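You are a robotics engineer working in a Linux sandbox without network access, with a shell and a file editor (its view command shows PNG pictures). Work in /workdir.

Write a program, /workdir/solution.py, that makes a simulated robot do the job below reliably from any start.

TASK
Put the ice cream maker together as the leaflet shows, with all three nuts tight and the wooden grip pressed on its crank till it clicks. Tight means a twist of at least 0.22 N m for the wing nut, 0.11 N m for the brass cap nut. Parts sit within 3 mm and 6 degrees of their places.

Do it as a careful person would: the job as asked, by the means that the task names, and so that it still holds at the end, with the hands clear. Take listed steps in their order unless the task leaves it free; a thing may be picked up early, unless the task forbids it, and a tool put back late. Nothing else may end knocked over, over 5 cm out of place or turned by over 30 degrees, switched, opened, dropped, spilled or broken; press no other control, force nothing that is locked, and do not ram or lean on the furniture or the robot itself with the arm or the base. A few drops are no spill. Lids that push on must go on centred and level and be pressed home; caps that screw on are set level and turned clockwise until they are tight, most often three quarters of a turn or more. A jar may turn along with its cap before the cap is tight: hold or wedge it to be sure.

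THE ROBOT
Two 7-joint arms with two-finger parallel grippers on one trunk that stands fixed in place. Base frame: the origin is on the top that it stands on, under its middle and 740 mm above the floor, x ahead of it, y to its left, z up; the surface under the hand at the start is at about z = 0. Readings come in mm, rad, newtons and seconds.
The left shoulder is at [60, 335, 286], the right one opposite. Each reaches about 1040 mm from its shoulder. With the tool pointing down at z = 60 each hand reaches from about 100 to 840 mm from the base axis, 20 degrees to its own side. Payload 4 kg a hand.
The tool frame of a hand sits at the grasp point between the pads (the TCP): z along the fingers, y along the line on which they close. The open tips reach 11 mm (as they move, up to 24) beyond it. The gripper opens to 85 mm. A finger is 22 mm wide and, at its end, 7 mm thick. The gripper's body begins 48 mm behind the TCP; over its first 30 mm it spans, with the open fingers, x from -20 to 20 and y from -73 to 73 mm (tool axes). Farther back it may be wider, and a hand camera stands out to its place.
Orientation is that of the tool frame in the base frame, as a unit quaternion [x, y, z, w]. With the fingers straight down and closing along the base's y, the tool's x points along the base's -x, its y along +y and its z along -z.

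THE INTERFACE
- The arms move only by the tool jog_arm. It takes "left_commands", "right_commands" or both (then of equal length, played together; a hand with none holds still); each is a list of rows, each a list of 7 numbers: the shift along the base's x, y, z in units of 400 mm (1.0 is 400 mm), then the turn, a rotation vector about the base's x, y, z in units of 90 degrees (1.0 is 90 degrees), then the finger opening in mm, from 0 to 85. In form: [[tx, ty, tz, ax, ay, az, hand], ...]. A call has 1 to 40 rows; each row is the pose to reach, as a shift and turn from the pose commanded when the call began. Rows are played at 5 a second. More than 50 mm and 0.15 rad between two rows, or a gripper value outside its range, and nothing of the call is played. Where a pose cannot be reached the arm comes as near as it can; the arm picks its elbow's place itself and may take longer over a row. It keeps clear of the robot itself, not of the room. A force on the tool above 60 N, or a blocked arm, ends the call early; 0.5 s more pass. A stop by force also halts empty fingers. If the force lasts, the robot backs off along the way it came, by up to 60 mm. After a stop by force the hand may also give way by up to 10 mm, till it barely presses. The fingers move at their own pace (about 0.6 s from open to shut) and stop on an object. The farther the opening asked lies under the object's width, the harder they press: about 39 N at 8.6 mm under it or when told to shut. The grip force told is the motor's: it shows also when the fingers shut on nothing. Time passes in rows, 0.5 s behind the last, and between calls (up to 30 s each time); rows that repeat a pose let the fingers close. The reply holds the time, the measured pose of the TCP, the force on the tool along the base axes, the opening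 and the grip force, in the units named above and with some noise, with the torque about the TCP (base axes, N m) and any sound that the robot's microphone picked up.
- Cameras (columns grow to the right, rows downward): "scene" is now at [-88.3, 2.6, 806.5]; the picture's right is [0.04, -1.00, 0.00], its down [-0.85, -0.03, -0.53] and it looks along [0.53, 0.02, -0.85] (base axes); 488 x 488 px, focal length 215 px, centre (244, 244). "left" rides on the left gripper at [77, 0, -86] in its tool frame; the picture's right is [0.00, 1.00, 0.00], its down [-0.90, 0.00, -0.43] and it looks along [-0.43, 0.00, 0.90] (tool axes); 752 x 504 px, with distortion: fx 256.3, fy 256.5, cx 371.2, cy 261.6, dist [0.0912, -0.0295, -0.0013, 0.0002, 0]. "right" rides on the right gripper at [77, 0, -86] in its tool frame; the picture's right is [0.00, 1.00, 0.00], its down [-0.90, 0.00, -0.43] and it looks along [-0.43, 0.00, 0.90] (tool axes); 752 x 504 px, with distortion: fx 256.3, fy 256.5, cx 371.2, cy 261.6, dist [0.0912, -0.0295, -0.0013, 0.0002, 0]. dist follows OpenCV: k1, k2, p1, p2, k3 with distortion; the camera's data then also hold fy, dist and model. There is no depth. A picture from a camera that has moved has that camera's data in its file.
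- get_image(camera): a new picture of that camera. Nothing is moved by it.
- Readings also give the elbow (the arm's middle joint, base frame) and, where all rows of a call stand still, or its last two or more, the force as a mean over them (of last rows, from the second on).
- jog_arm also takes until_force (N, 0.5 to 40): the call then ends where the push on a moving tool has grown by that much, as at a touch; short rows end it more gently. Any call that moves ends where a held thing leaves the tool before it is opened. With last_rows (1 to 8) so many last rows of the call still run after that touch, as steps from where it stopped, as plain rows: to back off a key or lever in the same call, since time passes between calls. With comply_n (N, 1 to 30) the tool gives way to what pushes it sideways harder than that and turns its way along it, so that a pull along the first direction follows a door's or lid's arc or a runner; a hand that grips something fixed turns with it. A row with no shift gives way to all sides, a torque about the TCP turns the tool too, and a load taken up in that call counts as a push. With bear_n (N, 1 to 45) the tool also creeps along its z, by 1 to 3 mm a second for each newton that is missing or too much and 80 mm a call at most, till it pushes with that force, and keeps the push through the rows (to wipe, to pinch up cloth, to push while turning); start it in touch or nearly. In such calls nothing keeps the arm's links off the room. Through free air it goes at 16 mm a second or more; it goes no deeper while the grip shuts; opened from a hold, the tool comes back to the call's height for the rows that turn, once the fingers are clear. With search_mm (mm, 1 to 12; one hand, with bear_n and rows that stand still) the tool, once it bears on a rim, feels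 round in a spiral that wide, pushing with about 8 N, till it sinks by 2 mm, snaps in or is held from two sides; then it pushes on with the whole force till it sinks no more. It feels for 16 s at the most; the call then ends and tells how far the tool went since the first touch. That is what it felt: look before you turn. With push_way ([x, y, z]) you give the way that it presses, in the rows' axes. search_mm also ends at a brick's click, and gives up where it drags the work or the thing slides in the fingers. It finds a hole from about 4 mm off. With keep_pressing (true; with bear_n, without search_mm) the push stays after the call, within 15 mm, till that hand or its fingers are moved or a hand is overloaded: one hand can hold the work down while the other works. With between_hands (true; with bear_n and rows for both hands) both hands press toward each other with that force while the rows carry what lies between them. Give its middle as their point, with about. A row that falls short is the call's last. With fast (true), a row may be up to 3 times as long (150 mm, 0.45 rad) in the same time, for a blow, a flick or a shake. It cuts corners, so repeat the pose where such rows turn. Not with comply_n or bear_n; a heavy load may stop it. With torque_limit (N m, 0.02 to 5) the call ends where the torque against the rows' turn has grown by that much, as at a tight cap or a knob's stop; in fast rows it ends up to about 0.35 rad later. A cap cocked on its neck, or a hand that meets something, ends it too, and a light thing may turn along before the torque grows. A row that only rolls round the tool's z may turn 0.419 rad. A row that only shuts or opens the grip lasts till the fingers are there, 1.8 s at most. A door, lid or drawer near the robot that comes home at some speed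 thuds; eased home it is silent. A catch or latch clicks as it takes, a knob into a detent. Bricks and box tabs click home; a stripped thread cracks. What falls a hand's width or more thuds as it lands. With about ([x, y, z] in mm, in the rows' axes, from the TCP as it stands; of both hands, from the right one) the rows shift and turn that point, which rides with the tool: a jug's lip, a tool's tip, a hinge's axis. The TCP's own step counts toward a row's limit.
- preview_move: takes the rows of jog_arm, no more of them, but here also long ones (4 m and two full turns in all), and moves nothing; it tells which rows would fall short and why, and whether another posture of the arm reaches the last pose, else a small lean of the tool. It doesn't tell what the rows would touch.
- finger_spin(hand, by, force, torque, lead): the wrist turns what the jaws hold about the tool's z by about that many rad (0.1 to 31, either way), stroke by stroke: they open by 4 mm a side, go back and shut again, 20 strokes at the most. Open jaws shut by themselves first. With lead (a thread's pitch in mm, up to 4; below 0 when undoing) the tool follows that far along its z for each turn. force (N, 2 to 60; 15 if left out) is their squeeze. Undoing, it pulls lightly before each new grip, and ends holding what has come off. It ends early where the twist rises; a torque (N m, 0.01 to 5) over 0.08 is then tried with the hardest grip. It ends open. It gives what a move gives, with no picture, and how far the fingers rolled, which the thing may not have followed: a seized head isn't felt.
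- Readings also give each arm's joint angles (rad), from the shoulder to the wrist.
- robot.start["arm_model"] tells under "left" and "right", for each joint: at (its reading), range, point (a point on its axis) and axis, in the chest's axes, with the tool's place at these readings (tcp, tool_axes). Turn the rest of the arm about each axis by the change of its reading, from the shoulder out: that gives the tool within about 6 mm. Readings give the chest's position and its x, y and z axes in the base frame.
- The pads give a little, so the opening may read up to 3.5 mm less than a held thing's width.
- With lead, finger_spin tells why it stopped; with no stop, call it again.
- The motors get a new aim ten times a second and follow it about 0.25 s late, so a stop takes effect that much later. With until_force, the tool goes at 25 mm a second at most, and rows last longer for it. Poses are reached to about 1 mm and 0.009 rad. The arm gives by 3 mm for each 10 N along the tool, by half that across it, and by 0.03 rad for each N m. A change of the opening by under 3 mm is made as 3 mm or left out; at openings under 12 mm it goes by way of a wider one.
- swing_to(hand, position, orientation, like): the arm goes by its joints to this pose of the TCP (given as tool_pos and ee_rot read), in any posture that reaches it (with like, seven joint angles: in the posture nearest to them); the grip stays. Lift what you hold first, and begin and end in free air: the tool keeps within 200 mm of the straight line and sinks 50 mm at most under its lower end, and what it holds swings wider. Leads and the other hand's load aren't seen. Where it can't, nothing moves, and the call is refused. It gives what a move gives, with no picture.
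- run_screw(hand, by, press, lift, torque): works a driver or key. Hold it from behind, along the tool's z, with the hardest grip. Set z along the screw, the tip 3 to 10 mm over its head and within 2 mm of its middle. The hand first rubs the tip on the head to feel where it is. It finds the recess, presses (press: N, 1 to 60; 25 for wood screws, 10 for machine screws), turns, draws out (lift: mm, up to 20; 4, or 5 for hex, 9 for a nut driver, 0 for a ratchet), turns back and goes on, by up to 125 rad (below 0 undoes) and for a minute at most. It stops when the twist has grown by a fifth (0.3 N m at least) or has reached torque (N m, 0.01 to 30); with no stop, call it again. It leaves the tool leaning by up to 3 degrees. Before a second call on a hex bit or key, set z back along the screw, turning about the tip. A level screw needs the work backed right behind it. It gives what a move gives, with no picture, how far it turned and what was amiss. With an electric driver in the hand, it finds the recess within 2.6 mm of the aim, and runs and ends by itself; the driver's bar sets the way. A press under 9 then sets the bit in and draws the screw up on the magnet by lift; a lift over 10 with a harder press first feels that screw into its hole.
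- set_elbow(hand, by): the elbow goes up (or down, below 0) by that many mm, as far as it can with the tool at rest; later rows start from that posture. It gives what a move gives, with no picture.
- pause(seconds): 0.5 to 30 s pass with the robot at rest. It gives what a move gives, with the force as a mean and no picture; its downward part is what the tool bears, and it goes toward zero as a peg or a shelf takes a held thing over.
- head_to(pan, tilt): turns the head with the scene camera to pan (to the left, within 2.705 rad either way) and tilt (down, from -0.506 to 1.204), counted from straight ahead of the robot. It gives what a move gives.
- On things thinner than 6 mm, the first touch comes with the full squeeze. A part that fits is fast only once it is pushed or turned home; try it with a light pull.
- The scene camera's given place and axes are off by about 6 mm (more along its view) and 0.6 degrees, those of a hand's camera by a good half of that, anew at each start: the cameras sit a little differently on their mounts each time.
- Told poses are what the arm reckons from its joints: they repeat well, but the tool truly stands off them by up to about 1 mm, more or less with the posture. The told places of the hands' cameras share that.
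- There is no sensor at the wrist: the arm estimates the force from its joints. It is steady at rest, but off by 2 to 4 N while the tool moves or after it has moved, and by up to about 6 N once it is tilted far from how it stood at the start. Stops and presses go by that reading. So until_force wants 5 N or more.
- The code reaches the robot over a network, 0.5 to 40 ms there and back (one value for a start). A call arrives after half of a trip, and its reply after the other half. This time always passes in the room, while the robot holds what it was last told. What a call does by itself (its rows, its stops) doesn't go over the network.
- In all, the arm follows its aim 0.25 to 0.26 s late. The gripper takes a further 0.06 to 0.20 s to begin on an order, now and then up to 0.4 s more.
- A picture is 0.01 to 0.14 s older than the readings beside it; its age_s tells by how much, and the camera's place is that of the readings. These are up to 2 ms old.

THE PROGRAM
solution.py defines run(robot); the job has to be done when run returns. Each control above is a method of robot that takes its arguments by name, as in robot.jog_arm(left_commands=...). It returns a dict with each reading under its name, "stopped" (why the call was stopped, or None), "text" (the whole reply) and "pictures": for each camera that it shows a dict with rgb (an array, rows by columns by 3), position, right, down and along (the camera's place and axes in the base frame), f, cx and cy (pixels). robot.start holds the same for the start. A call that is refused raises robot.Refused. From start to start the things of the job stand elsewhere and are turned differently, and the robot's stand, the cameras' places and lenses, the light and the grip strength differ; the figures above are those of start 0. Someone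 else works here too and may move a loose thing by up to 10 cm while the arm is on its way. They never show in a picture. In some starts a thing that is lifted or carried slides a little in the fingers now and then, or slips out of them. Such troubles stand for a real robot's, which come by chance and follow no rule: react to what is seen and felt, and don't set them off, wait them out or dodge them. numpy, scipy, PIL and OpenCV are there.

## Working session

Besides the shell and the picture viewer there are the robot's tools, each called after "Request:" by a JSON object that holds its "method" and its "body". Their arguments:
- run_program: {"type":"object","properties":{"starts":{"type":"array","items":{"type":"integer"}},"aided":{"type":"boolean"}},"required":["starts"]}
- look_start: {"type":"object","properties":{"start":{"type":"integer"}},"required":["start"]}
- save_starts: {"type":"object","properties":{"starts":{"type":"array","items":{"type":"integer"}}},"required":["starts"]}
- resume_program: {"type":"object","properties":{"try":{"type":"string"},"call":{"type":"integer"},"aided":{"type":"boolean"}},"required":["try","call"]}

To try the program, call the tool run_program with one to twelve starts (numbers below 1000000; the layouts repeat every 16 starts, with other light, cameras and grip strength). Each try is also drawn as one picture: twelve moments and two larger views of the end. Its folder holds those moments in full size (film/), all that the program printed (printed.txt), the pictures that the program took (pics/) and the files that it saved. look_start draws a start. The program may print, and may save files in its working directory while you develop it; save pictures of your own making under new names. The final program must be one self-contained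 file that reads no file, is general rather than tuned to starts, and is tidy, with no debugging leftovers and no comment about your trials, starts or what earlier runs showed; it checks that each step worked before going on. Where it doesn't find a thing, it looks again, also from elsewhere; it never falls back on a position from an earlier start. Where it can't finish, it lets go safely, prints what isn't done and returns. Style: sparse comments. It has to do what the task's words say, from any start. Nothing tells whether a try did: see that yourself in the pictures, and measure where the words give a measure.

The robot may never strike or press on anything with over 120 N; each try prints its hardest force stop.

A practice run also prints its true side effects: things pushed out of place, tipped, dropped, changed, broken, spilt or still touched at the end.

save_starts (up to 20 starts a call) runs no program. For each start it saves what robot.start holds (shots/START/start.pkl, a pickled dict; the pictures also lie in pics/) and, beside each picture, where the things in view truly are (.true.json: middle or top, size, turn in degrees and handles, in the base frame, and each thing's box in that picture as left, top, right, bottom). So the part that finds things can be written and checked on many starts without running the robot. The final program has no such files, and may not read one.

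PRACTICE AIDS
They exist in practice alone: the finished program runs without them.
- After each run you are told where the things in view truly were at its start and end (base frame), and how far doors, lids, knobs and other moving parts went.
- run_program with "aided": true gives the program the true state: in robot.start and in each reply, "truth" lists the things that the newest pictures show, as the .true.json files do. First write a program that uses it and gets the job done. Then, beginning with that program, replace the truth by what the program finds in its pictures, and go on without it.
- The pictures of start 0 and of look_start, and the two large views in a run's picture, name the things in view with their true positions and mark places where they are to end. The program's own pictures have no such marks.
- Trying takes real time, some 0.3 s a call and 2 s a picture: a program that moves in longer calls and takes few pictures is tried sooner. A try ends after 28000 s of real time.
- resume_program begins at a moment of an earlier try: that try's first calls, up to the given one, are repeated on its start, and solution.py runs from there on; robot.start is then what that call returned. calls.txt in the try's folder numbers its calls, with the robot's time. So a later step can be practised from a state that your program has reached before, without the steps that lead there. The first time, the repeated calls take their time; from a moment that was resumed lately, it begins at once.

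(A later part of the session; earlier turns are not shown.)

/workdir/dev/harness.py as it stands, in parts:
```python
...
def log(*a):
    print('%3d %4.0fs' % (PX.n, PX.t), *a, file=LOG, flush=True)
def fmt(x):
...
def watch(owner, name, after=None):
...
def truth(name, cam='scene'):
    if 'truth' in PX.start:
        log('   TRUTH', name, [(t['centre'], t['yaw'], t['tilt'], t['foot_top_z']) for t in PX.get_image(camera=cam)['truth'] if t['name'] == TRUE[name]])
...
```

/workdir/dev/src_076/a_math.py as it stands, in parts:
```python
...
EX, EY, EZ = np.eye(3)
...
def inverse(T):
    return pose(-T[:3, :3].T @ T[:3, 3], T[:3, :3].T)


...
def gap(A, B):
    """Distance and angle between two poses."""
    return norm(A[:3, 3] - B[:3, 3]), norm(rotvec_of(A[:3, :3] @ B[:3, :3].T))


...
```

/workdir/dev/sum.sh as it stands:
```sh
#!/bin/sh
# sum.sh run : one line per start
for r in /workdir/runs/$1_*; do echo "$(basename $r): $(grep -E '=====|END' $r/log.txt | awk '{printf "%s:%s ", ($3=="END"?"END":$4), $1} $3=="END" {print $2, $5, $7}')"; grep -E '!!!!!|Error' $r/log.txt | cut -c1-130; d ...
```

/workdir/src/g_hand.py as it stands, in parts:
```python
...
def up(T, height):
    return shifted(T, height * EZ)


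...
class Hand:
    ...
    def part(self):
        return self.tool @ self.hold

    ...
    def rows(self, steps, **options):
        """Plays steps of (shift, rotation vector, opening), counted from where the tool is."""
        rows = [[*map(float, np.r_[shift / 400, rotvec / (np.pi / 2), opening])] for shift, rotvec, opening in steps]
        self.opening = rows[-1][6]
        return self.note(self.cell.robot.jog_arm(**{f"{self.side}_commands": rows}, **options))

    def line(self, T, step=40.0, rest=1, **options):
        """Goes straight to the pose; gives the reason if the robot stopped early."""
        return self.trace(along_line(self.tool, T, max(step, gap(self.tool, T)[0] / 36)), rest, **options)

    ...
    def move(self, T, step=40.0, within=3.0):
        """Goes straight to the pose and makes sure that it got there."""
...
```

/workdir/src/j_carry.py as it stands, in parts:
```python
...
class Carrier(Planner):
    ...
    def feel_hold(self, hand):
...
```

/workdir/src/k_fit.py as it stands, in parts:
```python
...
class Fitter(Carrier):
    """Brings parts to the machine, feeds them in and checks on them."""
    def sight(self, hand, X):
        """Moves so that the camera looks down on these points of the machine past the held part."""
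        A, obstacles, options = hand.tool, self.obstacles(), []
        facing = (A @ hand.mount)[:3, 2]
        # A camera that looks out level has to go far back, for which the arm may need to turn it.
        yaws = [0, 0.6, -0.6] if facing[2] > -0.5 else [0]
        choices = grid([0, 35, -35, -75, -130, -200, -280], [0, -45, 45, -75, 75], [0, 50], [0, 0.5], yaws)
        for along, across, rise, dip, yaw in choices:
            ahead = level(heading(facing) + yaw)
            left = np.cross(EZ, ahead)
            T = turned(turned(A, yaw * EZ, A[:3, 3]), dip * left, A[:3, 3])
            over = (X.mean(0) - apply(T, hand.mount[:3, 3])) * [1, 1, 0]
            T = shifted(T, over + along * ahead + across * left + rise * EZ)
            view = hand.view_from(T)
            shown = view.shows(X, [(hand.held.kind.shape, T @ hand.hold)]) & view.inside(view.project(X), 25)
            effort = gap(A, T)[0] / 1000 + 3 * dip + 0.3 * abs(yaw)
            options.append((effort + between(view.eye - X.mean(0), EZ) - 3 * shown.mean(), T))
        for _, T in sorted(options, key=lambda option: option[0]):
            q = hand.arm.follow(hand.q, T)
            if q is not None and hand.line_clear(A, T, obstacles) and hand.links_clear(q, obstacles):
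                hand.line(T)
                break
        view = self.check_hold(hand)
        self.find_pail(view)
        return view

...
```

```bash
cd /workdir && cat dev/tsight.py dev/both.sh; cat src/g_hand.py | sed -n 150,348p
```

```text
exec(open('/workdir/dev/troute.py').read().split('for i in map',1)[0])
rng=np.random.default_rng(int(sys.argv[1]))
for i in map(int, sys.argv[1:]):
    c = offline(i, Job); c.reply = dict(c.reply); out=[]
    for s in HANDS: c.robot.start['pictures'][s]['rgb'] = np.zeros((504, 752, 3), np.uint8)
    for t, T in zip(c.things, pickle.load(open('/workdir/dev/settled%d.pkl' % (i > 23), 'rb'))[i]): t.T = T
    if c.pail.T[1, 1] < 0: c.pail.T = c.pail.T @ upright(0, np.pi)
    c.can.T, c.can.built_in = c.seats(c.can)[0], True
    t=c.dasher; r=pickle.load(open('/tmp/plan_%d_%d.pkl' % (i, c.things.index(t)),'rb')); t.T=None; P=c.pail.T
    for n in range(5):
        c.shift(c.pail, shifted(P, np.r_[rng.uniform(-35,35,2),0]*(n>0)))
        h = c.hands[r[0]]; put(c, h, h.arm.postures(tool_down([300,300*h.outward,450],rng.uniform(-3,3)))[0][0] if n else r[4], r[2][2]); h.held, h.hold, h.pinch = t, inverse(r[1]), Pinch(*r[2])
        h.travel=lambda q: put(c,h,q,h.width); h.line=lambda T,*a,**k: put(c,h,h.arm.follow(h.q,T),h.width)
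        c.check_hold=lambda h: h.view_from(h.tool); c.find_pail=lambda v: None
        try: c.bring(h, c.seats(t), SEATS[t.kind].rise)
        except Trouble: out.append('--'); continue
        A=h.tool; X=apply(c.pail.T,PAIL_MARKS); t0=time.time(); v=c.sight(h,X)
        o=[(t.kind.shape,h.part),(c.pail.kind.bulk,c.pail.T)]
        out.append('%.2f/%.2f(%d,%d)'%(v.shows(X,o[:1]).mean(), v.shows(apply(c.can.T,ring(50,145.5,24)),o).mean(), gap(A,h.tool)[0], gap(A,h.tool)[1]/DEG))
    print(i%16,h.side[0],' '.join(out),'%.1fs'%(time.time()-t0),flush=True)
cd /workdir; export OMP_NUM_THREADS=1 OPENBLAS_NUM_THREADS=1; (python3 $1 16 17 18 19 20 21 22 23 > /tmp/a.txt 2>&1 & python3 $1 24 25 26 27 28 29 30 31 > /tmp/b.txt 2>&1; wait); cat /tmp/a.txt /tmp/b.txt
    def route(self, start, goal):
        """The lowest postures to swing through, from one straight out of the start to one straight before the goal."""
        def heights(pair):
            return sorted((round(self.arm.tool_at(q)[2, 3]) for q in pair), reverse=True)

        obstacles = [*self.cell.obstacles(), self.other.as_obstacle()]
        ends = self.inset(self.arm.forward(np.array([start, goal]))[0])
        for margin, line_margin, inset in ROUTE_MARGINS:
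            clear = functools.partial(self.swing_clear, obstacles=obstacles, margin=margin, inset=min(inset, ends - 10))
            first, last = (list(self.exits(q, clear, obstacles, line_margin)) for q in (start, goal))
            for pair in sorted(itertools.product(first, last), key=heights):
                if clear(*pair):
                    return pair
            for via in self.detours(first[-1], last[-1]) if first and last else ():
                if clear(via, via):
                    halves = [next((q for q in found if clear(q, via)), None) for found in (first, last)]
                    if all(q is not None for q in halves):
                        return halves[0], via, halves[1]
        raise Trouble(f"no free way for the {self.side} arm")

    def detours(self, start, goal):
        """Postures to pass through: the parked one, then ones ever farther from the direct way."""
        chance = np.random.default_rng(0)
        q = start + (goal - start) * chance.random((400, 7)) + chance.normal(0, 0.4, (400, 7))
        q = q[(self.arm.room(q).min(1) > 0.1) & (q[:, 3] > 0.3) & (self.arm.links(q)[:, 1:, 2].min(1) > 300)]
        return [self.home, *q[np.argsort(norm(q - start) + norm(q - goal))[:80]]]

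    def posture_for(self, T, obstacles, onward=(), margin=40):
        """A posture at the pose from which each run of poses in onward can be followed.

        Gives the postures at the pose and at the ends of the runs, or None.
        """
        options, cost = self.arm.postures(T)
        cost = cost + 0.1 * norm((options - self.q)[:, :6])
        for q in options[np.argsort(cost)[:5]]:
            found = [q]
            for run in onward:
                found.append(q)
                for U in run:
                    found[-1] = None if found[-1] is None else self.arm.follow(found[-1], U)
                if found[-1] is None:
                    break
            else:
                if self.links_clear(found, obstacles, margin):
                    return found
        return None

    def glides(self, q, corners, obstacles):
        """Whether the arm gets from q through these poses in straight moves, well within its joints' ranges."""
        passed = [q]
        for corner in corners:
            for T in along_line(self.arm.tool_at(passed[-1]), corner, 40, 0.2):
                passed.append(self.arm.follow(passed[-1], T))
                if passed[-1] is None or abs(passed[-1][5]) < 0.3 or self.arm.room(passed[-1]).min() < 0.15:
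                    return False
        return self.links_clear(passed, obstacles)

    # calls to the robot

    def note(self, reply):
        self.cell.reply = reply
        self.cell.sounds += str(reply.get("heard", ""))
        return reply["stopped"]

    def rows(self, steps, **options):
        """Plays steps of (shift, rotation vector, opening), counted from where the tool is."""
        rows = [[*map(float, np.r_[shift / 400, rotvec / (np.pi / 2), opening])] for shift, rotvec, opening in steps]
        self.opening = rows[-1][6]
        return self.note(self.cell.robot.jog_arm(**{f"{self.side}_commands": rows}, **options))

    def line(self, T, step=40.0, rest=1, **options):
        """Goes straight to the pose; gives the reason if the robot stopped early."""
        return self.trace(along_line(self.tool, T, max(step, gap(self.tool, T)[0] / 36)), rest, **options)

    def trace(self, poses, rest=1, **options):
        A = self.tool
        steps = [(U[:3, 3] - A[:3, 3], rotvec_of(U @ inverse(A)), self.opening) for U in poses]
        return self.rows(steps + steps[-1:] * rest, **options)

    def move(self, T, step=40.0, within=3.0):
        """Goes straight to the pose and makes sure that it got there."""
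        for _ in range(3):
            stopped = self.line(T, step)
            far, angle = gap(self.tool, T)
            if stopped or far + 100 * angle < within:
                break
        if stopped or far + 100 * angle > 5 + 2 * within:
            raise Trouble(f"the {self.side} hand did not get there ({stopped or 'out of reach'})")

    def glide(self, T):
        """A long straight move, in legs; given up if the elbow sinks to the leaflet and cannot be raised."""
        for U in along_line(self.tool, T, 90, 0.4):
            self.move(U, step=20, within=6)
            if self.leaflet_gap(self.q) < 45:
                with contextlib.suppress(self.cell.robot.Refused):
                    self.note(self.cell.robot.set_elbow(hand=self.side, by=120))
                if self.leaflet_gap(self.q) < 20:
                    return False
        return True

    def ease(self, T, step=5.0):
        """Goes straight to a pose close to other things, and stops at a touch."""
        stopped = self.line(T, step, until_force=10)
        if stopped:
            raise Trouble(f"the {self.side} hand did not get there ({stopped})")

    def jaws(self, opening):
        if self.held is not None and opening > 0:
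            raise Trouble(f"the {self.side} hand still holds the {self.held.kind.name}")
        if opening != self.opening:
            self.rows([(0 * EZ, 0 * EZ, np.clip(opening, 0, 85))] * 3)

    def withdraw(self, opening):
        self.jaws(opening)
        self.line(back(self.tool, STAND_OFF), step=15)

    def roll(self, angle):
        """Turns clockwise about the tool's own axis."""
        count = int(abs(angle) / 0.35) + 1
        shares = np.r_[1:count + 1, count] / count
        self.rows([(0 * EZ, share * angle * self.tool[:3, 2], self.opening) for share in shares])

    def press(self, force):
        return self.rows([(0 * EZ, 0 * EZ, self.opening)] * 8, bear_n=force, push_way=[0, 0, -1])

    def spin(self, **options):
        """Screws clockwise; gives how far the fingers rolled and whether the twist stopped them."""
        stopped = self.note(self.cell.robot.finger_spin(hand=self.side, **options))
        self.opening = self.width
        if stopped and "twist" not in stopped and "too hard" not in stopped:
            raise Trouble(f"the {self.side} hand could not turn on ({stopped})")
        return abs(self.cell.reply["fingers rolled"]), bool(stopped)

    def swing(self, q, splits=4):
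        """Goes by the joints, in legs short enough to keep close to a straight line."""
        tools = self.arm.forward(np.linspace(self.q, q, 9))[0]
        places = tools[:, :3, 3]
        straight = (norm(places - np.linspace(places[0], places[-1], 9)).max() < 130
                    and places[:, 2].min() > places[[0, -1], 2].min() - 25)
        if straight:
            try:
                stopped = self.note(self.cell.robot.swing_to(
                    hand=self.side, position=places[-1].tolist(), like=q.tolist(),
                    orientation=Rotation.from_matrix(tools[-1, :3, :3]).as_quat().tolist()))
            except self.cell.robot.Refused:
                stopped = "nothing moved"
            if not stopped:
                return
            if "nothing moved" not in stopped:
                raise Trouble(f"the {self.side} arm did not get there ({stopped})")
        if splits == 0:
            return self.move(tools[-1], within=12)
        self.swing((self.q + q) / 2, splits - 1)
        self.swing(q, splits - 1)

    def travel(self, q):
        """Goes to the posture: a short way in a straight line, else out into free air, by the joints, and in."""
        obstacles, goal = [*self.cell.obstacles(), self.other.as_obstacle()], self.arm.tool_at(q)

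        def straight_to(T, within):
            roomy = is_clear(*carried(self.own_balls(), along_line(T, self.tool, 20)), obstacles, 20)
            self.move(T, 40 if roomy else 12, within)

        if norm(q - self.q) < 0.6 and self.line_clear(self.tool, goal, obstacles, 10):
            return straight_to(goal, 6)
        path = self.route(self.q, q)
        if norm(path[0] - self.q) > 0.01:
            straight_to(self.arm.tool_at(path[0]), 12)
        for posture in path[1:]:
            self.swing(posture)
        if norm(path[-1] - q) > 0.01:
            straight_to(goal, 6)

    def reach(self, T):
        """Travels to the pose if a posture reaches it."""
        obstacles = [*self.cell.obstacles(), self.other.as_obstacle()]
        found = self.posture_for(T, obstacles)
        if found is None or not is_clear(*carried(self.own_balls(), T), obstacles):
            return False
        self.travel(found[0])
        return True

    def park(self):
        if np.abs(self.q - self.home).max() > 0.2:
            self.travel(self.home)


def is_clear(X, radius, obstacles, margin=0.0):
    """Whether the balls keep off the table and off the obstacles, each a shape with its pose."""
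    X, radius = X.reshape(-1, 3), radius.ravel()
    if len(X) == 0 or np.any(X[:, 2] < radius):
        return len(X) == 0
    low, high = X.min(0) - radius.max() - margin, X.max(0) + radius.max() + margin
    for shape, T in obstacles:
        corners = apply(T, shape.points)
        if np.all((corners.min(0) < high) & (corners.max(0) > low)):
            if shape.meets(apply(inverse(T), X), radius + margin):
                return False
    return True
```

```bash
cd /workdir && sed -i 's/0.3 \* abs(yaw)/0.8 * abs(yaw)/' src/k_fit.py && time sh dev/both.sh dev/tsight.py
cat > dev/dropfeed.py <<'EOF'

_feed = Fitter.feed; _dropped = None
def _dropping(c, h, goal, start, end, tries, step=1.5):
    global _dropped, _rng
    if _dropped is None:
        _rng = np.random.default_rng(int(abs(START['left_tool_pos'][0]) * 10))
        _dropped = set(_rng.choice(['dasher', 'lid', 'frame', 'wing nut', 'crank', 'cap nut', 'grip'], 3, replace=False).tolist())
        log('NOT DROPPING', _dropped)
    k = h.held.kind.name
    if k not in _dropped and end < 10:
        _dropped.add(k)
        height = start + (_rng.uniform(0, 120) if k == 'can' else -_rng.uniform(0, 0.5) * (start - end))
        over = up(goal, max(height, h.part[2, 3] - goal[2, 3]))
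        if gap(over, h.part)[0] > 4: h.move(over @ inverse(h.hold), step=25)
        h.line(up(goal, height) @ inverse(h.hold), step=6, until_force=8, rest=2)
        log('DROP', k, 'from %.0f' % height, fmt(h.part)); h.rows([(0 * EZ, 0 * EZ, min(h.width + 16, 85))] * 3)
        h.line(up(h.tool, 40), step=15); h.rows([(0 * EZ, 0 * EZ, 0)] * 3); truth(k, h.side)
        c.feel_hold(h)
    return _feed(c, h, goal, start, end, tries, step)
Fitter.feed = _dropping
watch(Fitter, 'fell_home')
EOF
python3 dev/mk.py dev/job.py dev/dropfeed.py
```

```text
0 l 0.71/0.21(171,0) 0.71/0.21(171,0) 0.71/0.21(171,0) 0.71/0.21(171,0) 0.32/0.00(44,0) 0.5s
1 r 0.68/0.54(173,0) 0.68/0.54(173,0) 0.68/0.54(173,0) 0.68/0.54(173,0) 0.68/0.54(173,0) 0.4s
2 l 0.82/0.42(152,0) 0.57/0.33(84,0) 0.75/0.29(154,34) 0.82/0.42(152,0) 0.82/0.42(152,0) 0.5s
3 r 0.71/0.42(155,34) 0.71/0.42(155,34) 0.71/0.42(155,34) 0.71/0.42(155,34) 0.39/0.00(73,0) 0.4s
4 r 0.82/0.38(156,0) 0.82/0.42(90,28) 0.82/0.38(156,0) 0.82/0.38(156,0) 0.82/0.38(156,0) 0.4s
5 l 0.43/0.17(77,0) 0.43/0.17(77,0) 0.43/0.17(77,0) 0.43/0.17(77,0) 0.43/0.17(77,0) 0.4s
6 r 0.71/0.54(167,0) 0.71/0.54(167,0) 0.71/0.54(167,0) 0.68/0.58(167,34) 0.71/0.54(167,0) 0.4s
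7 l 0.75/0.42(168,0) 0.75/0.42(168,0) 0.75/0.42(168,0) 0.32/0.00(77,0) 0.75/0.42(168,0) 0.4s
8 l 0.46/0.29(84,0) 0.46/0.29(84,0) 0.46/0.29(84,0) 0.61/0.38(158,0) 0.61/0.38(158,0) 0.4s
9 l 0.57/0.17(78,34) 0.64/0.62(155,0) 0.64/0.62(155,0) 0.57/0.17(78,34) 0.57/0.17(78,34) 0.4s
10 r 0.32/0.00(46,0) 0.32/0.00(46,0) 0.32/0.00(43,0) 0.32/0.00(46,0) 0.32/0.00(43,0) 0.4s
11 l 0.36/0.00(48,0) 0.36/0.00(48,0) 0.36/0.00(48,0) 0.36/0.00(48,0) 0.36/0.00(48,0) 0.4s
12 l 0.61/0.38(165,0) 0.61/0.38(165,0) 0.61/0.38(165,0) 0.61/0.38(165,0) 0.61/0.38(165,0) 0.4s
13 l 0.61/0.33(88,34) 0.61/0.33(88,34) 0.61/0.33(88,34) 0.61/0.33(88,34) 0.61/0.33(88,34) 0.4s
14 l 0.68/0.25(84,0) 0.68/0.25(84,0) 0.68/0.25(84,0) 0.89/0.62(85,28) 0.68/0.25(84,0) 0.4s
15 l 0.68/0.62(175,0) 0.57/0.29(164,0) 0.68/0.62(175,0) 0.68/0.62(175,0) 0.68/0.62(175,0) 0.4s
real	0m22.318s
user	0m38.543s
sys	0m3.301s
```

```bash
cd /workdir && grep -n "abs(yaw)" src/k_fit.py && ls -la solution.py dev/dropfeed.py && tail -c 600 solution.py
```

```text
78:            effort = gap(A, T)[0] / 1000 + 3 * dip + 0.8 * abs(yaw)
-rw-r--r-- 1 agent agent   1143 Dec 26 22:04 dev/dropfeed.py
-rw-r--r-- 1 agent agent 145407 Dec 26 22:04 solution.py
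lse -_rng.uniform(0, 0.5) * (start - end))
        over = up(goal, max(height, h.part[2, 3] - goal[2, 3]))
        if gap(over, h.part)[0] > 4: h.move(over @ inverse(h.hold), step=25)
        h.line(up(goal, height) @ inverse(h.hold), step=6, until_force=8, rest=2)
        log('DROP', k, 'from %.0f' % height, fmt(h.part)); h.rows([(0 * EZ, 0 * EZ, min(h.width + 16, 85))] * 3)
        h.line(up(h.tool, 40), step=15); h.rows([(0 * EZ, 0 * EZ, 0)] * 3); truth(k, h.side)
        c.feel_hold(h)
    return _feed(c, h, goal, start, end, tries, step)
Fitter.feed = _dropping
watch(Fitter, 'fell_home')
```

```bash
cd /workdir && sed -i 's/0.8 \* abs(yaw)/0.5 * abs(yaw)/' src/k_fit.py && sh dev/both.sh dev/tsight.py && python3 dev/mk.py dev/job.py dev/dropfeed.py
```

```text
0 l 0.71/0.21(171,0) 0.71/0.21(171,0) 0.71/0.21(171,0) 0.71/0.21(171,0) 0.32/0.00(44,0) 0.4s
1 r 0.68/0.54(173,0) 0.68/0.54(173,0) 0.68/0.54(173,0) 0.68/0.54(173,0) 0.68/0.54(173,0) 0.3s
2 l 0.82/0.42(152,0) 0.57/0.33(84,0) 0.75/0.29(154,34) 0.82/0.42(152,0) 0.82/0.42(152,0) 0.3s
3 r 0.71/0.42(155,34) 0.71/0.42(155,34) 0.71/0.42(155,34) 0.71/0.42(155,34) 0.71/0.42(155,34) 0.3s
4 r 0.82/0.38(156,0) 0.82/0.42(90,28) 0.82/0.38(156,0) 0.82/0.38(156,0) 0.82/0.38(156,0) 0.3s
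5 l 0.43/0.17(77,0) 0.43/0.17(77,0) 0.43/0.17(77,0) 0.43/0.17(77,0) 0.43/0.17(77,0) 0.4s
6 r 0.71/0.54(167,0) 0.71/0.54(167,0) 0.71/0.54(167,0) 0.68/0.58(167,34) 0.71/0.54(167,0) 0.3s
7 l 0.75/0.42(168,0) 0.75/0.42(168,0) 0.75/0.42(168,0) 0.57/0.33(163,34) 0.75/0.42(168,0) 0.3s
8 l 0.57/0.17(74,34) 0.57/0.17(74,34) 0.57/0.17(74,34) 0.61/0.38(158,0) 0.79/0.33(161,34) 0.4s
9 l 0.57/0.17(78,34) 0.64/0.62(155,0) 0.64/0.62(155,0) 0.57/0.17(78,34) 0.57/0.17(78,34) 0.4s
10 r 0.32/0.00(46,0) 0.32/0.00(46,0) 0.32/0.00(43,0) 0.32/0.00(46,0) 0.32/0.00(43,0) 0.4s
11 l 0.36/0.00(48,0) 0.36/0.00(48,0) 0.36/0.00(48,0) 0.36/0.00(48,0) 0.36/0.00(48,0) 0.4s
12 l 0.68/0.54(175,34) 0.68/0.54(175,34) 0.68/0.54(175,34) 0.68/0.54(175,34) 0.68/0.54(175,34) 0.3s
13 l 0.61/0.33(88,34) 0.61/0.33(88,34) 0.61/0.33(88,34) 0.61/0.33(88,34) 0.61/0.33(88,34) 0.4s
14 l 0.68/0.25(84,0) 0.68/0.25(84,0) 0.68/0.25(84,0) 0.64/0.42(180,34) 0.68/0.25(84,0) 0.4s
15 l 0.68/0.62(175,0) 0.71/0.58(174,34) 0.68/0.62(175,0) 0.68/0.62(175,0) 0.68/0.62(175,0) 0.4s
```

Request:
{"method": "run_program", "body": {"starts": [3013,3011,3008,3009,3004], "aided": true}}

```text
start 3013: the program ran to its end; ended at 1663 s after 721 calls; force stops 1, the hardest at 68 N; side effects: none; picture: runs/079_start3013/film.png
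truly, at the start (base frame, mm): ice cream pail middle [393.0, -19.0, 104.0], turned 132.0 degrees; cream can middle [266.0, 172.0, 81.0], turned -97.0 degrees; dasher middle [129.0, 398.0, 32.0], turned -127.0 degrees; can lid middle [569.0, -152.0, 21.0], turned 135.0 degrees; cross frame middle [775.0, -180.0, 27.0], turned -116.0 degrees; crank arm middle [640.0, -93.0, 26.0], turned 135.0 degrees; wing nut middle [480.0, 208.0, 8.0], turned -100.0 degrees; wing nut middle [606.0, 109.0, 8.0], turned 94.0 degrees; brass cap nut middle [504.0, 163.0, 10.0], turned 131.0 degrees; crank grip middle [796.0, -16.0, 12.0], turned -65.0 degrees; ice cream parts board middle [291.0, 259.0, 9.0], turned 136.0 degrees; ice cream maker leaflet middle [437.0, -397.0, 133.0], turned 129.0 degrees
truly, at the end (base frame, mm): ice cream pail middle [393.0, -19.0, 104.0], turned 132.0 degrees; cream can middle [394.0, -18.0, 89.0], turned 48.0 degrees; dasher middle [604.0, -20.0, 50.0], turned -176.0 degrees; can lid middle [597.0, -81.0, 63.0], turned 139.0 degrees; cross frame middle [775.0, -180.0, 27.0], turned -116.0 degrees; crank arm middle [644.0, -90.0, 26.0], turned 129.0 degrees; wing nut middle [480.0, 208.0, 8.0], turned -100.0 degrees; wing nut middle [606.0, 109.0, 8.0], turned 94.0 degrees; brass cap nut middle [504.0, 163.0, 10.0], turned 131.0 degrees; crank grip middle [796.0, -16.0, 12.0], turned -65.0 degrees; ice cream maker leaflet middle [437.0, -397.0, 133.0], turned 129.0 degrees
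Trouble in putting the can in: the can slipped out of the fingers
Trouble in putting the dasher in: the left hand did not get there (stopped in row 7 (left hand): the force on the tool changed by as much as was asked; the commanded pose now lies on the row's line, as far along as the tool got)
Trouble in freeing the left hand: no way to bring the dasher there
Trouble in putting the dasher in: the dasher does not go in
Trouble in freeing the left hand: no way to bring the dasher there
Trouble in pressing the lid on: the lid has slid and hangs by a thin place
Trouble in freeing the right hand: the right hand did not get there (stopped in row 5 (right hand): the force on the tool passed its limit at 68 N (the readings are from after the stop); the commanded pose is now the measured one)
Trouble in freeing the right hand: the right hand did not get there (stopped in row 4 (right hand): the held thing left the tool; the commanded pose is now the measured one)
Trouble in freeing the right hand: the lid slipped out of the fingers
Trouble in pressing the lid on: the lid is not to be made out
Trouble in pressing the lid on: no way to take hold of the lid
Trouble in pressing the lid on: the lid is not to be made out
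Not done: pressing the lid on, putting the frame on, tightening wing nut 1, tightening wing nut 2, putting the crank on, tightening the cap nut, pressing the grip on, turning the crank to the label

start 3011: the program ran to its end; ended at 2718 s after 1088 calls; force stops 0; side effects: none; picture: runs/079_start3011/film.png
truly, at the start (base frame, mm): ice cream pail middle [276.0, -134.0, 104.0], turned 135.0 degrees; cream can middle [142.0, 73.0, 81.0], turned -91.0 degrees; dasher middle [280.0, 122.0, 40.0], turned -99.0 degrees; can lid middle [472.0, -272.0, 21.0], turned 162.0 degrees; cross frame middle [630.0, -328.0, 23.0], turned 63.0 degrees; crank arm middle [534.0, -199.0, 26.0], turned 135.0 degrees; wing nut middle [635.0, -95.0, 9.0], turned -50.0 degrees; wing nut middle [542.0, -58.0, 9.0], turned -152.0 degrees; brass cap nut middle [466.0, 6.0, 10.0], turned 160.0 degrees; crank grip middle [456.0, -106.0, 12.0], turned -162.0 degrees; ice cream maker leaflet middle [345.0, -507.0, 133.0], turned 137.0 degrees; ice cream parts board middle [173.0, 145.0, 9.0], turned 135.0 degrees; ice cream parts board middle [555.0, -237.0, 9.0], turned 135.0 degrees
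truly, at the end (base frame, mm): ice cream pail middle [275.0, -133.0, 104.0], turned 132.0 degrees; cream can middle [275.0, -134.0, 89.0], turned -83.0 degrees; dasher middle [275.0, -134.0, 123.0], turned -141.0 degrees; can lid middle [275.0, -134.0, 166.0], turned 127.0 degrees; cross frame middle [276.0, -134.0, 192.0], turned -47.0 degrees; crank arm middle [301.0, -112.0, 221.0], turned 40.0 degrees; wing nut middle [350.0, -215.0, 205.0], turned -56.0 degrees; wing nut middle [201.0, -52.0, 205.0], turned -73.0 degrees; brass cap nut middle [276.0, -133.0, 226.0], turned -180.0 degrees; crank grip middle [327.0, -89.0, 237.0], turned 62.0 degrees; ice cream maker leaflet middle [346.0, -504.0, 133.0], turned 139.0 degrees
truly, parts that move: toaster browning dial turns from 0 (shut) to 250 (open) degrees: 100 at the start, 100 to 100 on the way, 100 at the end; toaster cancel button slides from 0 (shut) to 2 (open) mm: -0 at the start, -0 to -0 on the way, -0 at the end
Trouble in putting the can in: the can slipped out of the fingers
Trouble in putting the dasher in: the dasher does not go in
Trouble in putting the dasher in: the dasher slipped out of the fingers
Trouble in putting the frame on: the frame slipped out of the fingers
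Trouble in tightening wing nut 1: the wing nut slipped out of the fingers
Trouble in tightening wing nut 2: the right arm did not get there (stopped (right hand): the held thing left the tool; the commanded pose is now the measured one)
Trouble in freeing the right hand: the wing nut slipped out of the fingers
Trouble in putting the crank on: the crank slipped out of the fingers
Trouble in tightening the cap nut: the cap nut slipped out of the fingers
The ice cream maker is put together.

start 3008: the program ran to its end; ended at 4091 s after 1384 calls; force stops 0; side effects: none; picture: runs/079_start3008/film.png
truly, at the start (base frame, mm): ice cream pail middle [346.0, -64.0, 104.0], turned 135.0 degrees; cream can middle [153.0, 159.0, 81.0], turned 58.0 degrees; dasher middle [450.0, 117.0, 32.0], turned 95.0 degrees; can lid middle [511.0, -214.0, 21.0], turned 135.0 degrees; cross frame middle [664.0, -254.0, 29.0], turned -135.0 degrees; crank arm middle [582.0, -155.0, 26.0], turned 135.0 degrees; wing nut middle [779.0, -137.0, 9.0], turned -24.0 degrees; wing nut middle [764.0, -258.0, 8.0], turned 5.0 degrees; brass cap nut middle [533.0, 106.0, 10.0], turned -73.0 degrees; crank grip middle [621.0, 25.0, 12.0], turned 113.0 degrees; ice cream parts board middle [241.0, 205.0, 9.0], turned 134.0 degrees; ice cream maker leaflet middle [384.0, -449.0, 133.0], turned 122.0 degrees
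truly, at the end (base frame, mm): ice cream pail middle [347.0, -62.0, 104.0], turned 133.0 degrees; cream can middle [346.0, -62.0, 89.0], turned 100.0 degrees; can lid middle [347.0, -62.0, 166.0], turned 14.0 degrees; cross frame middle [347.0, -62.0, 192.0], turned -46.0 degrees; crank arm middle [372.0, -40.0, 222.0], turned 41.0 degrees; wing nut middle [423.0, -142.0, 205.0], turned 22.0 degrees; wing nut middle [271.0, 18.0, 205.0], turned 55.0 degrees; brass cap nut middle [348.0, -62.0, 226.0], turned -134.0 degrees; crank grip middle [398.0, -18.0, 238.0], turned 46.0 degrees; ice cream maker leaflet middle [384.0, -449.0, 133.0], turned 122.0 degrees
truly, parts that move: toaster browning dial turns from 0 (shut) to 250 (open) degrees: 100 at the start, 100 to 100 on the way, 100 at the end; toaster cancel button slides from 0 (shut) to 2 (open) mm: -0 at the start, -0 to -0 on the way, -0 at the end; toaster lever slides from 0 (shut) to 76 (open) mm: -0 at the start, -0 to -0 on the way, -0 at the end
Trouble in putting the can in: the can slipped out of the fingers
Trouble in putting the frame on: the frame slipped out of the fingers
Trouble in tightening wing nut 1: the wing nut slipped out of the fingers
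Trouble in putting the crank on: the crank slipped out of the fingers
Trouble in pressing the grip on: the grip slipped out of the fingers
Trouble in pressing the grip on: the grip is not to be made out
Trouble in pressing the grip on: the grip is not to be made out
Trouble in pressing the grip on: the grip is not to be found
Not done: pressing the grip on, turning the crank to the label

start 3009: the program ran to its end; ended at 1369 s after 528 calls; force stops 1, the hardest at 62 N; side effects: none; picture: runs/079_start3009/film.png
truly, at the start (base frame, mm): ice cream pail middle [346.0, -134.0, 104.0], turned 135.0 degrees; cream can middle [173.0, 32.0, 81.0], turned 9.0 degrees; dasher middle [325.0, -3.0, 32.0], turned -79.0 degrees; can lid middle [518.0, -282.0, 21.0], turned 36.0 degrees; cross frame middle [687.0, -298.0, 29.0], turned -135.0 degrees; crank arm middle [626.0, -250.0, 26.0], turned 131.0 degrees; wing nut middle [787.0, -281.0, 8.0], turned -107.0 degrees; wing nut middle [741.0, -185.0, 16.0], turned -128.0 degrees; brass cap nut middle [626.0, -94.0, 18.0], turned -150.0 degrees; crank grip middle [677.0, -52.0, 16.0], turned 21.0 degrees; ice cream maker leaflet middle [399.0, -529.0, 133.0], turned 136.0 degrees; ice cream parts board middle [626.0, -237.0, 9.0], turned 135.0 degrees; ice cream parts board middle [244.0, 145.0, 9.0], turned 135.0 degrees
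truly, at the end (base frame, mm): ice cream pail middle [348.0, -170.0, 104.0], turned 146.0 degrees; cream can middle [350.0, -172.0, 102.0], turned -25.0 degrees; dasher middle [360.0, -140.0, 148.0], turned 81.0 degrees; can lid middle [365.0, -115.0, 188.0], turned 22.0 degrees; cross frame middle [687.0, -298.0, 29.0], turned -135.0 degrees; crank arm middle [626.0, -250.0, 26.0], turned 131.0 degrees; wing nut middle [787.0, -281.0, 8.0], turned -107.0 degrees; wing nut middle [741.0, -185.0, 16.0], turned -128.0 degrees; brass cap nut middle [626.0, -94.0, 18.0], turned -150.0 degrees; crank grip middle [677.0, -52.0, 16.0], turned 21.0 degrees; ice cream maker leaflet middle [399.0, -529.0, 133.0], turned 136.0 degrees
Trouble in putting the can in: the can slipped out of the fingers
Trouble in putting the dasher in: the right hand did not get there (stopped in row 3 (right hand): the force on the tool changed by as much as was asked; the commanded pose now lies on the row's line, as far along as the tool got)
Trouble in freeing the right hand: no way to bring the dasher there
Trouble in pressing the lid on: the lid has slid and hangs by a thin place
Trouble in freeing the right hand: the right hand did not get there (stopped in row 3 (right hand): the force on the tool passed its limit at 62 N (the readings are from after the stop); the commanded pose is now the measured one)
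Trouble in freeing the right hand: the right hand did not get there (stopped in row 5 (right hand): the held thing left the tool; the commanded pose is now the measured one)
Trouble in freeing the right hand: the lid slipped out of the fingers
Trouble in pressing the lid on: the lid is not to be found
Trouble in pressing the lid on: the lid is not to be found
Trouble in pressing the lid on: the lid is not to be found
Not done: pressing the lid on, putting the frame on, tightening wing nut 1, tightening wing nut 2, putting the crank on, tightening the cap nut, pressing the grip on, turning the crank to the label

start 3004: the program ran to its end; ended at 4969 s after 1647 calls; force stops 0; side effects: none; picture: runs/079_start3004/film.png
truly, at the start (base frame, mm): ice cream pail middle [364.0, -68.0, 104.0], turned -138.0 degrees; cream can middle [169.0, 82.0, 81.0], turned 141.0 degrees; dasher middle [381.0, 71.0, 32.0], turned -105.0 degrees; can lid middle [461.0, -243.0, 21.0], turned 138.0 degrees; cross frame middle [651.0, -262.0, 29.0], turned -135.0 degrees; crank arm middle [569.0, -163.0, 26.0], turned 135.0 degrees; wing nut middle [467.0, 109.0, 8.0], turned 171.0 degrees; wing nut middle [548.0, -287.0, 16.0], turned 4.0 degrees; brass cap nut middle [608.0, -82.0, 18.0], turned -180.0 degrees; crank grip middle [676.0, -382.0, 12.0], turned 117.0 degrees; ice cream maker leaflet middle [388.0, -464.0, 133.0], turned 133.0 degrees; ice cream parts board middle [590.0, -202.0, 9.0], turned 135.0 degrees; ice cream parts board middle [217.0, 185.0, 9.0], turned 138.0 degrees
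truly, at the end (base frame, mm): ice cream pail middle [364.0, -70.0, 104.0], turned -142.0 degrees; cream can middle [364.0, -69.0, 89.0], turned 60.0 degrees; can lid middle [364.0, -69.0, 166.0], turned -180.0 degrees; cross frame middle [364.0, -69.0, 192.0], turned -142.0 degrees; crank arm middle [384.0, -96.0, 221.0], turned -56.0 degrees; wing nut middle [451.0, -1.0, 205.0], turned 30.0 degrees; wing nut middle [278.0, -138.0, 205.0], turned -138.0 degrees; brass cap nut middle [365.0, -70.0, 226.0], turned -56.0 degrees; crank grip middle [403.0, -124.0, 238.0], turned -153.0 degrees; ice cream maker leaflet middle [388.0, -464.0, 133.0], turned 133.0 degrees
truly, parts that move: toaster browning dial turns from 0 (shut) to 250 (open) degrees: 100 at the start, 100 to 100 on the way, 100 at the end; toaster cancel button slides from 0 (shut) to 2 (open) mm: -0 at the start, -0 to -0 on the way, -0 at the end; toaster lever slides from 0 (shut) to 76 (open) mm: -0 at the start, -0 to -0 on the way, -0 at the end
Trouble in putting the can in: the can slipped out of the fingers
Trouble in tightening wing nut 1: the wing nut slipped out of the fingers
Trouble in putting the crank on: the crank slipped out of the fingers
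Trouble in tightening the cap nut: the cap nut slipped out of the fingers
Trouble in pressing the grip on: the grip slipped out of the fingers
Trouble in pressing the grip on: the grip is not to be made out
Trouble in pressing the grip on: the grip is not to be made out
Trouble in pressing the grip on: the grip is not to be made out
Not done: pressing the grip on, turning the crank to the label
```

```bash
cd /workdir && sh dev/sum.sh 079 && grep -nE "DROP|fell_home|TRUTH|!!!!!|=====" runs/079_start3013/log.txt | cut -c1-220 | head -50
```

```text
079_start3004: 0:0 1:36 2:78 3:127 4:178 5:219 6:379 7:519 8:570 9:671 END:1647 4969s 800 614
 64  171s !!!!! TROUBLE the can slipped out of the fingers
295  647s !!!!! TROUBLE the wing nut slipped out of the fingers
556 1397s !!!!! TROUBLE the crank slipped out of the fingers
603 1496s !!!!! TROUBLE the cap nut slipped out of the fingers
739 1962s !!!!! TROUBLE the grip slipped out of the fingers
1041 2933s !!!!! TROUBLE the grip is not to be made out
1400 4152s !!!!! TROUBLE the grip is not to be made out
1645 4962s !!!!! TROUBLE the grip is not to be made out
079_start3008: 0:0 1:34 2:79 3:127 4:188 5:241 6:423 7:595 8:650 9:743 END:1383 4072s 553 636
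 64  191s !!!!! TROUBLE the can slipped out of the fingers
225  533s !!!!! TROUBLE the frame slipped out of the fingers
339  743s !!!!! TROUBLE the wing nut slipped out of the fingers
635 1578s !!!!! TROUBLE the crank slipped out of the fingers
818 2160s !!!!! TROUBLE the grip slipped out of the fingers
1040 2902s !!!!! TROUBLE the grip is not to be made out
1305 3795s !!!!! TROUBLE the grip is not to be made out
1382 4072s !!!!! TROUBLE the grip is not to be found
079_start3009: 0:0 1:34 2:79 3:244 END:528 1364s 176 662
 65  185s !!!!! TROUBLE the can slipped out of the fingers
122  314s !!!!! TROUBLE the right hand did not get there (stopped in row 3 (right hand): the force on the tool changed by as much 
285  688s !!!!! TROUBLE the lid has slid and hangs by a thin place
377  924s !!!!! TROUBLE the lid is not to be found
452 1128s !!!!! TROUBLE the lid is not to be found
527 1364s !!!!! TROUBLE the lid is not to be found
079_start3011: 0:0 1:34 2:82 3:209 4:253 5:303 6:487 7:727 8:780 9:988 10:1078 END:1086 2718s 219 644
 66  192s !!!!! TROUBLE the can slipped out of the fingers
129  343s !!!!! TROUBLE the dasher does not go in
194  491s !!!!! TROUBLE the dasher slipped out of the fingers
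288  686s !!!!! TROUBLE the frame slipped out of the fingers
408  910s !!!!! TROUBLE the wing nut slipped out of the fingers
588 1385s !!!!! TROUBLE the right arm did not get there (stopped (right hand): the held thing left the tool; the commanded pose is
765 1846s !!!!! TROUBLE the crank slipped out of the fingers
802 1957s !!!!! TROUBLE the cap nut slipped out of the fingers
079_start3013: 0:0 1:34 2:80 3:408 END:721 1663s 216 682
 65  200s !!!!! TROUBLE the can slipped out of the fingers
142  362s !!!!! TROUBLE the left hand did not get there (stopped in row 7 (left hand): the force on the tool changed by as much as
308  626s !!!!! TROUBLE the dasher does not go in
453  949s !!!!! TROUBLE the lid has slid and hangs by a thin place
601 1317s !!!!! TROUBLE the lid is not to be made out
633 1408s !!!!! TROUBLE no way to take hold of the lid
719 1652s !!!!! TROUBLE the lid is not to be made out
1:  0    0s ===== 0 finding the parts
6: 34  126s    TRUTH [('pail', 393.0, -19.0, 104.0, 132.0, 0), ('can', 266.0, 172.0, 81.0, -97.0, 0)]
8: 34  126s ===== 1 putting the can in
9: 34  126s fell_home can -> False  
22: 59  184s NOT DROPPING {'frame', 'grip', 'dasher'}
24: 61  196s DROP can from 58 [392.3 -17.8  74.7] z[-0.002 -0.002  1.   ] yaw -33.2
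25: 65  200s    TRUTH can [([393.0, -19.0, 89.0], 47.0, 0, [16.0, 161.0])]
26: 65  200s !!!!! TROUBLE the can slipped out of the fingers
39: 79  244s fell_home can -> True  (2.0s)
40: 80  244s    TRUTH [('pail', 393.0, -19.0, 104.0, 132.0, 0), ('can', 393.0, -19.0, 89.0, 47.0, 0)]
42: 80  244s ===== 2 putting the dasher in
43: 80  244s fell_home dasher -> False  
76:142  362s !!!!! TROUBLE the left hand did not get there (stopped in row 7 (left hand): the force on the tool changed by as much as was asked; the commanded pose now lies on the row's line, as far along as the tool got
91:171  426s fell_home dasher -> False  
152:308  626s !!!!! TROUBLE the dasher does not go in
168:332  685s fell_home dasher -> False  
206:408  844s    TRUTH [('pail', 393.0, -19.0, 104.0, 132.0, 0), ('can', 392.0, -20.0, 89.0, 47.0, 0), ('dasher', 390.0, -14.0, 123.0, 137.0, 4)]
208:408  844s ===== 3 pressing the lid on
209:408  844s fell_home lid -> False  
227:449  945s DROP lid from 10 [392.3 -20.1 162.4] z[ 0.002 -0.     1.   ] yaw 160.8
228:453  949s    TRUTH lid [([393.0, -21.0, 166.0], -63.0, 0, [153.0, 179.0])]
229:453  949s !!!!! TROUBLE the lid has slid and hangs by a thin place
245:478  991s fell_home lid -> False  
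255:601 1317s !!!!! TROUBLE the lid is not to be made out
262:608 1342s fell_home lid -> False  
270:633 1408s !!!!! TROUBLE no way to take hold of the lid
277:642 1427s fell_home lid -> False  
286:719 1652s !!!!! TROUBLE the lid is not to be made out
289:720 1652s    TRUTH [('pail', 393.0, -19.0, 104.0, 132.0, 0), ('can', 394.0, -18.0, 89.0, 48.0, 0), ('lid', 597.0, -81.0, 63.0, 139.0, 78)]
```

```bash
cd /workdir && for s in 3009 3011 3008 3004; do echo == $s; grep -nE "DROP|fell_home|!!!!!" runs/079_start$s/log.txt | cut -c1-170 | head -40; done
```

```text
== 3009
10: 34  122s fell_home can -> False  
23: 59  172s NOT DROPPING {'frame', 'crank', 'wing nut'}
25: 61  181s DROP can from 126 [ 346.6 -135.   142.8] z[ 0.004 -0.005  1.   ] yaw -59.8
27: 65  185s !!!!! TROUBLE the can slipped out of the fingers
40: 78  221s fell_home can -> True  (1.9s)
44: 79  221s fell_home dasher -> False  
65:117  309s DROP dasher from 10 [ 349.  -135.5   28.6] z[-0.005 -0.001  1.   ] yaw -134.9
69:122  314s !!!!! TROUBLE the right hand did not get there (stopped in row 3 (right hand): the force on the tool changed by as much as was asked; the commanded pose now 
83:151  382s fell_home dasher -> False  
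113:244  609s fell_home lid -> False  
132:281  683s DROP lid from 9 [ 348.3 -133.8  161.7] z[0.001 0.007 1.   ] yaw -60.3
134:285  688s !!!!! TROUBLE the lid has slid and hangs by a thin place
150:308  729s fell_home lid -> False  
152:377  924s !!!!! TROUBLE the lid is not to be found
159:383  945s fell_home lid -> False  
162:452 1128s !!!!! TROUBLE the lid is not to be found
169:458 1150s fell_home lid -> False  
172:527 1364s !!!!! TROUBLE the lid is not to be found
== 3011
9: 34  126s fell_home can -> False  
22: 60  178s NOT DROPPING {'cap nut', 'grip', 'lid'}
24: 62  188s DROP can from 106 [ 275.4 -134.8  121.8] z[ 0.005 -0.003  1.   ] yaw 0.1
26: 66  192s !!!!! TROUBLE the can slipped out of the fingers
39: 81  238s fell_home can -> True  (1.9s)
43: 82  238s fell_home dasher -> False  
82:129  343s !!!!! TROUBLE the dasher does not go in
116:153  406s fell_home dasher -> False  
164:190  487s DROP dasher from 18 [ 275.6 -134.8   38. ] z[0.001 0.003 1.   ] yaw -134.8
169:194  491s !!!!! TROUBLE the dasher slipped out of the fingers
192:208  544s fell_home dasher -> True  (2.7s)
196:209  544s fell_home lid -> False  
252:253  618s fell_home frame -> False  
296:284  682s DROP frame from 29 [ 275.7 -134.6  210.1] z[0.005 0.011 1.   ] yaw 135.0
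301:288  686s !!!!! TROUBLE the frame slipped out of the fingers
324:302  737s fell_home frame -> True  (1.9s)
328:303  737s fell_home wing nut -> False  
449:404  906s DROP wing nut from 9 [ 352.7 -211.6  209.7] z[-0.004  0.006  1.   ] yaw -14.8
454:408  910s !!!!! TROUBLE the wing nut slipped out of the fingers
476:421  957s fell_home wing nut -> True  (6.8s)
556:487 1193s fell_home wing nut -> False  
679:588 1385s !!!!! TROUBLE the right arm did not get there (stopped (right hand): the held thing left the tool; the commanded pose is now the measured one)
695:598 1410s fell_home wing nut -> False  
844:727 1777s fell_home crank -> False  
888:761 1842s DROP crank from 13 [ 275.6 -133.3  216.7] z[0.001 0.003 1.   ] yaw 43.1
893:765 1846s !!!!! TROUBLE the crank slipped out of the fingers
916:779 1891s fell_home crank -> True  (7.1s)
920:780 1891s fell_home cap nut -> False  
945:802 1957s !!!!! TROUBLE the cap nut slipped out of the fingers
958:810 1988s fell_home cap nut -> False  
1152:988 2534s fell_home grip -> False  
== 3008
9: 34  124s fell_home can -> False  
22: 58  176s NOT DROPPING {'lid', 'dasher', 'cap nut'}
24: 60  187s DROP can from 62 [344.4 -64.3  77.6] z[-0.    -0.005  1.   ] yaw 45.2
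26: 64  191s !!!!! TROUBLE the can slipped out of the fingers
39: 78  233s fell_home can -> True  (1.9s)
43: 79  233s fell_home dasher -> False  
71:127  334s fell_home lid -> False  
102:188  467s fell_home frame -> False  
120:221  528s DROP frame from 21 [344.7 -64.5 201.9] z[-0.001  0.002  1.   ] yaw -44.9
122:225  533s !!!!! TROUBLE the frame slipped out of the fingers
135:240  575s fell_home frame -> True  (2.0s)
139:241  575s fell_home wing nut -> False  
181:335  739s DROP wing nut from 7 [ 423.3 -141.7  208. ] z[-0.002 -0.004  1.   ] yaw 60.2
183:339  743s !!!!! TROUBLE the wing nut slipped out of the fingers
196:352  790s fell_home wing nut -> True  (6.5s)
219:423 1068s fell_home wing nut -> False  
295:595 1499s fell_home crank -> False  
313:631 1574s DROP crank from 13 [345.  -64.3 217.3] z[0.    0.003 1.   ] yaw 43.7
315:635 1578s !!!!! TROUBLE the crank slipped out of the fingers
328:649 1629s fell_home crank -> True  (7.4s)
332:650 1629s fell_home cap nut -> False  
374:743 2007s fell_home grip -> False  
401:814 2156s DROP grip from 32 [396.5 -18.7 244.4] z[-0.001  0.002  1.   ] yaw 73.6
403:818 2160s !!!!! TROUBLE the grip slipped out of the fingers
413:828 2197s fell_home grip -> False  (3.5s)
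428:1040 2902s !!!!! TROUBLE the grip is not to be made out
435:1047 2927s fell_home grip -> False  
450:1305 3795s !!!!! TROUBLE the grip is not to be made out
457:1312 3825s fell_home grip -> False  
460:1382 4072s !!!!! TROUBLE the grip is not to be found
== 3004
9: 36  122s fell_home can -> False  
22: 58  157s NOT DROPPING {'frame', 'lid', 'dasher'}
24: 60  167s DROP can from 96 [363.2 -68.3 111.6] z[-0.001  0.002  1.   ] yaw -92.6
27: 64  171s !!!!! TROUBLE the can slipped out of the fingers
40: 77  208s fell_home can -> True  (2.0s)
44: 78  208s fell_home dasher -> False  
71:127  320s fell_home lid -> False  
97:178  422s fell_home frame -> False  
121:219  488s fell_home wing nut -> False  
147:291  642s DROP wing nut from 11 [444.7   6.3 211.2] z[-0.    -0.001  1.   ] yaw 72.3
149:295  647s !!!!! TROUBLE the wing nut slipped out of the fingers
162:309  690s fell_home wing nut -> True  (6.2s)
193:379  965s fell_home wing nut -> False  
248:519 1339s fell_home crank -> False  
266:552 1393s DROP crank from 16 [361.7 -70.1 220. ] z[-0.     0.002  1.   ] yaw -51.3
268:556 1397s !!!!! TROUBLE the crank slipped out of the fingers
281:569 1430s fell_home crank -> True  (7.2s)
285:570 1430s fell_home cap nut -> False  
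301:599 1492s DROP cap nut from 7 [362.6 -68.9 228.7] z[-0.001 -0.005  1.   ] yaw -141.4
303:603 1496s !!!!! TROUBLE the cap nut slipped out of the fingers
316:617 1537s fell_home cap nut -> True  (7.1s)
341:671 1833s fell_home grip -> False  
387:735 1958s DROP grip from 29 [ 402.  -123.1  241.5] z[ 0.001 -0.006  1.   ] yaw 113.5
389:739 1962s !!!!! TROUBLE the grip slipped out of the fingers
399:749 1996s fell_home grip -> False  (3.5s)
423:1041 2933s !!!!! TROUBLE the grip is not to be made out
430:1050 2949s fell_home grip -> False  
445:1400 4152s !!!!! TROUBLE the grip is not to be made out
452:1409 4167s fell_home grip -> False  
466:1645 4962s !!!!! TROUBLE the grip is not to be made out
```

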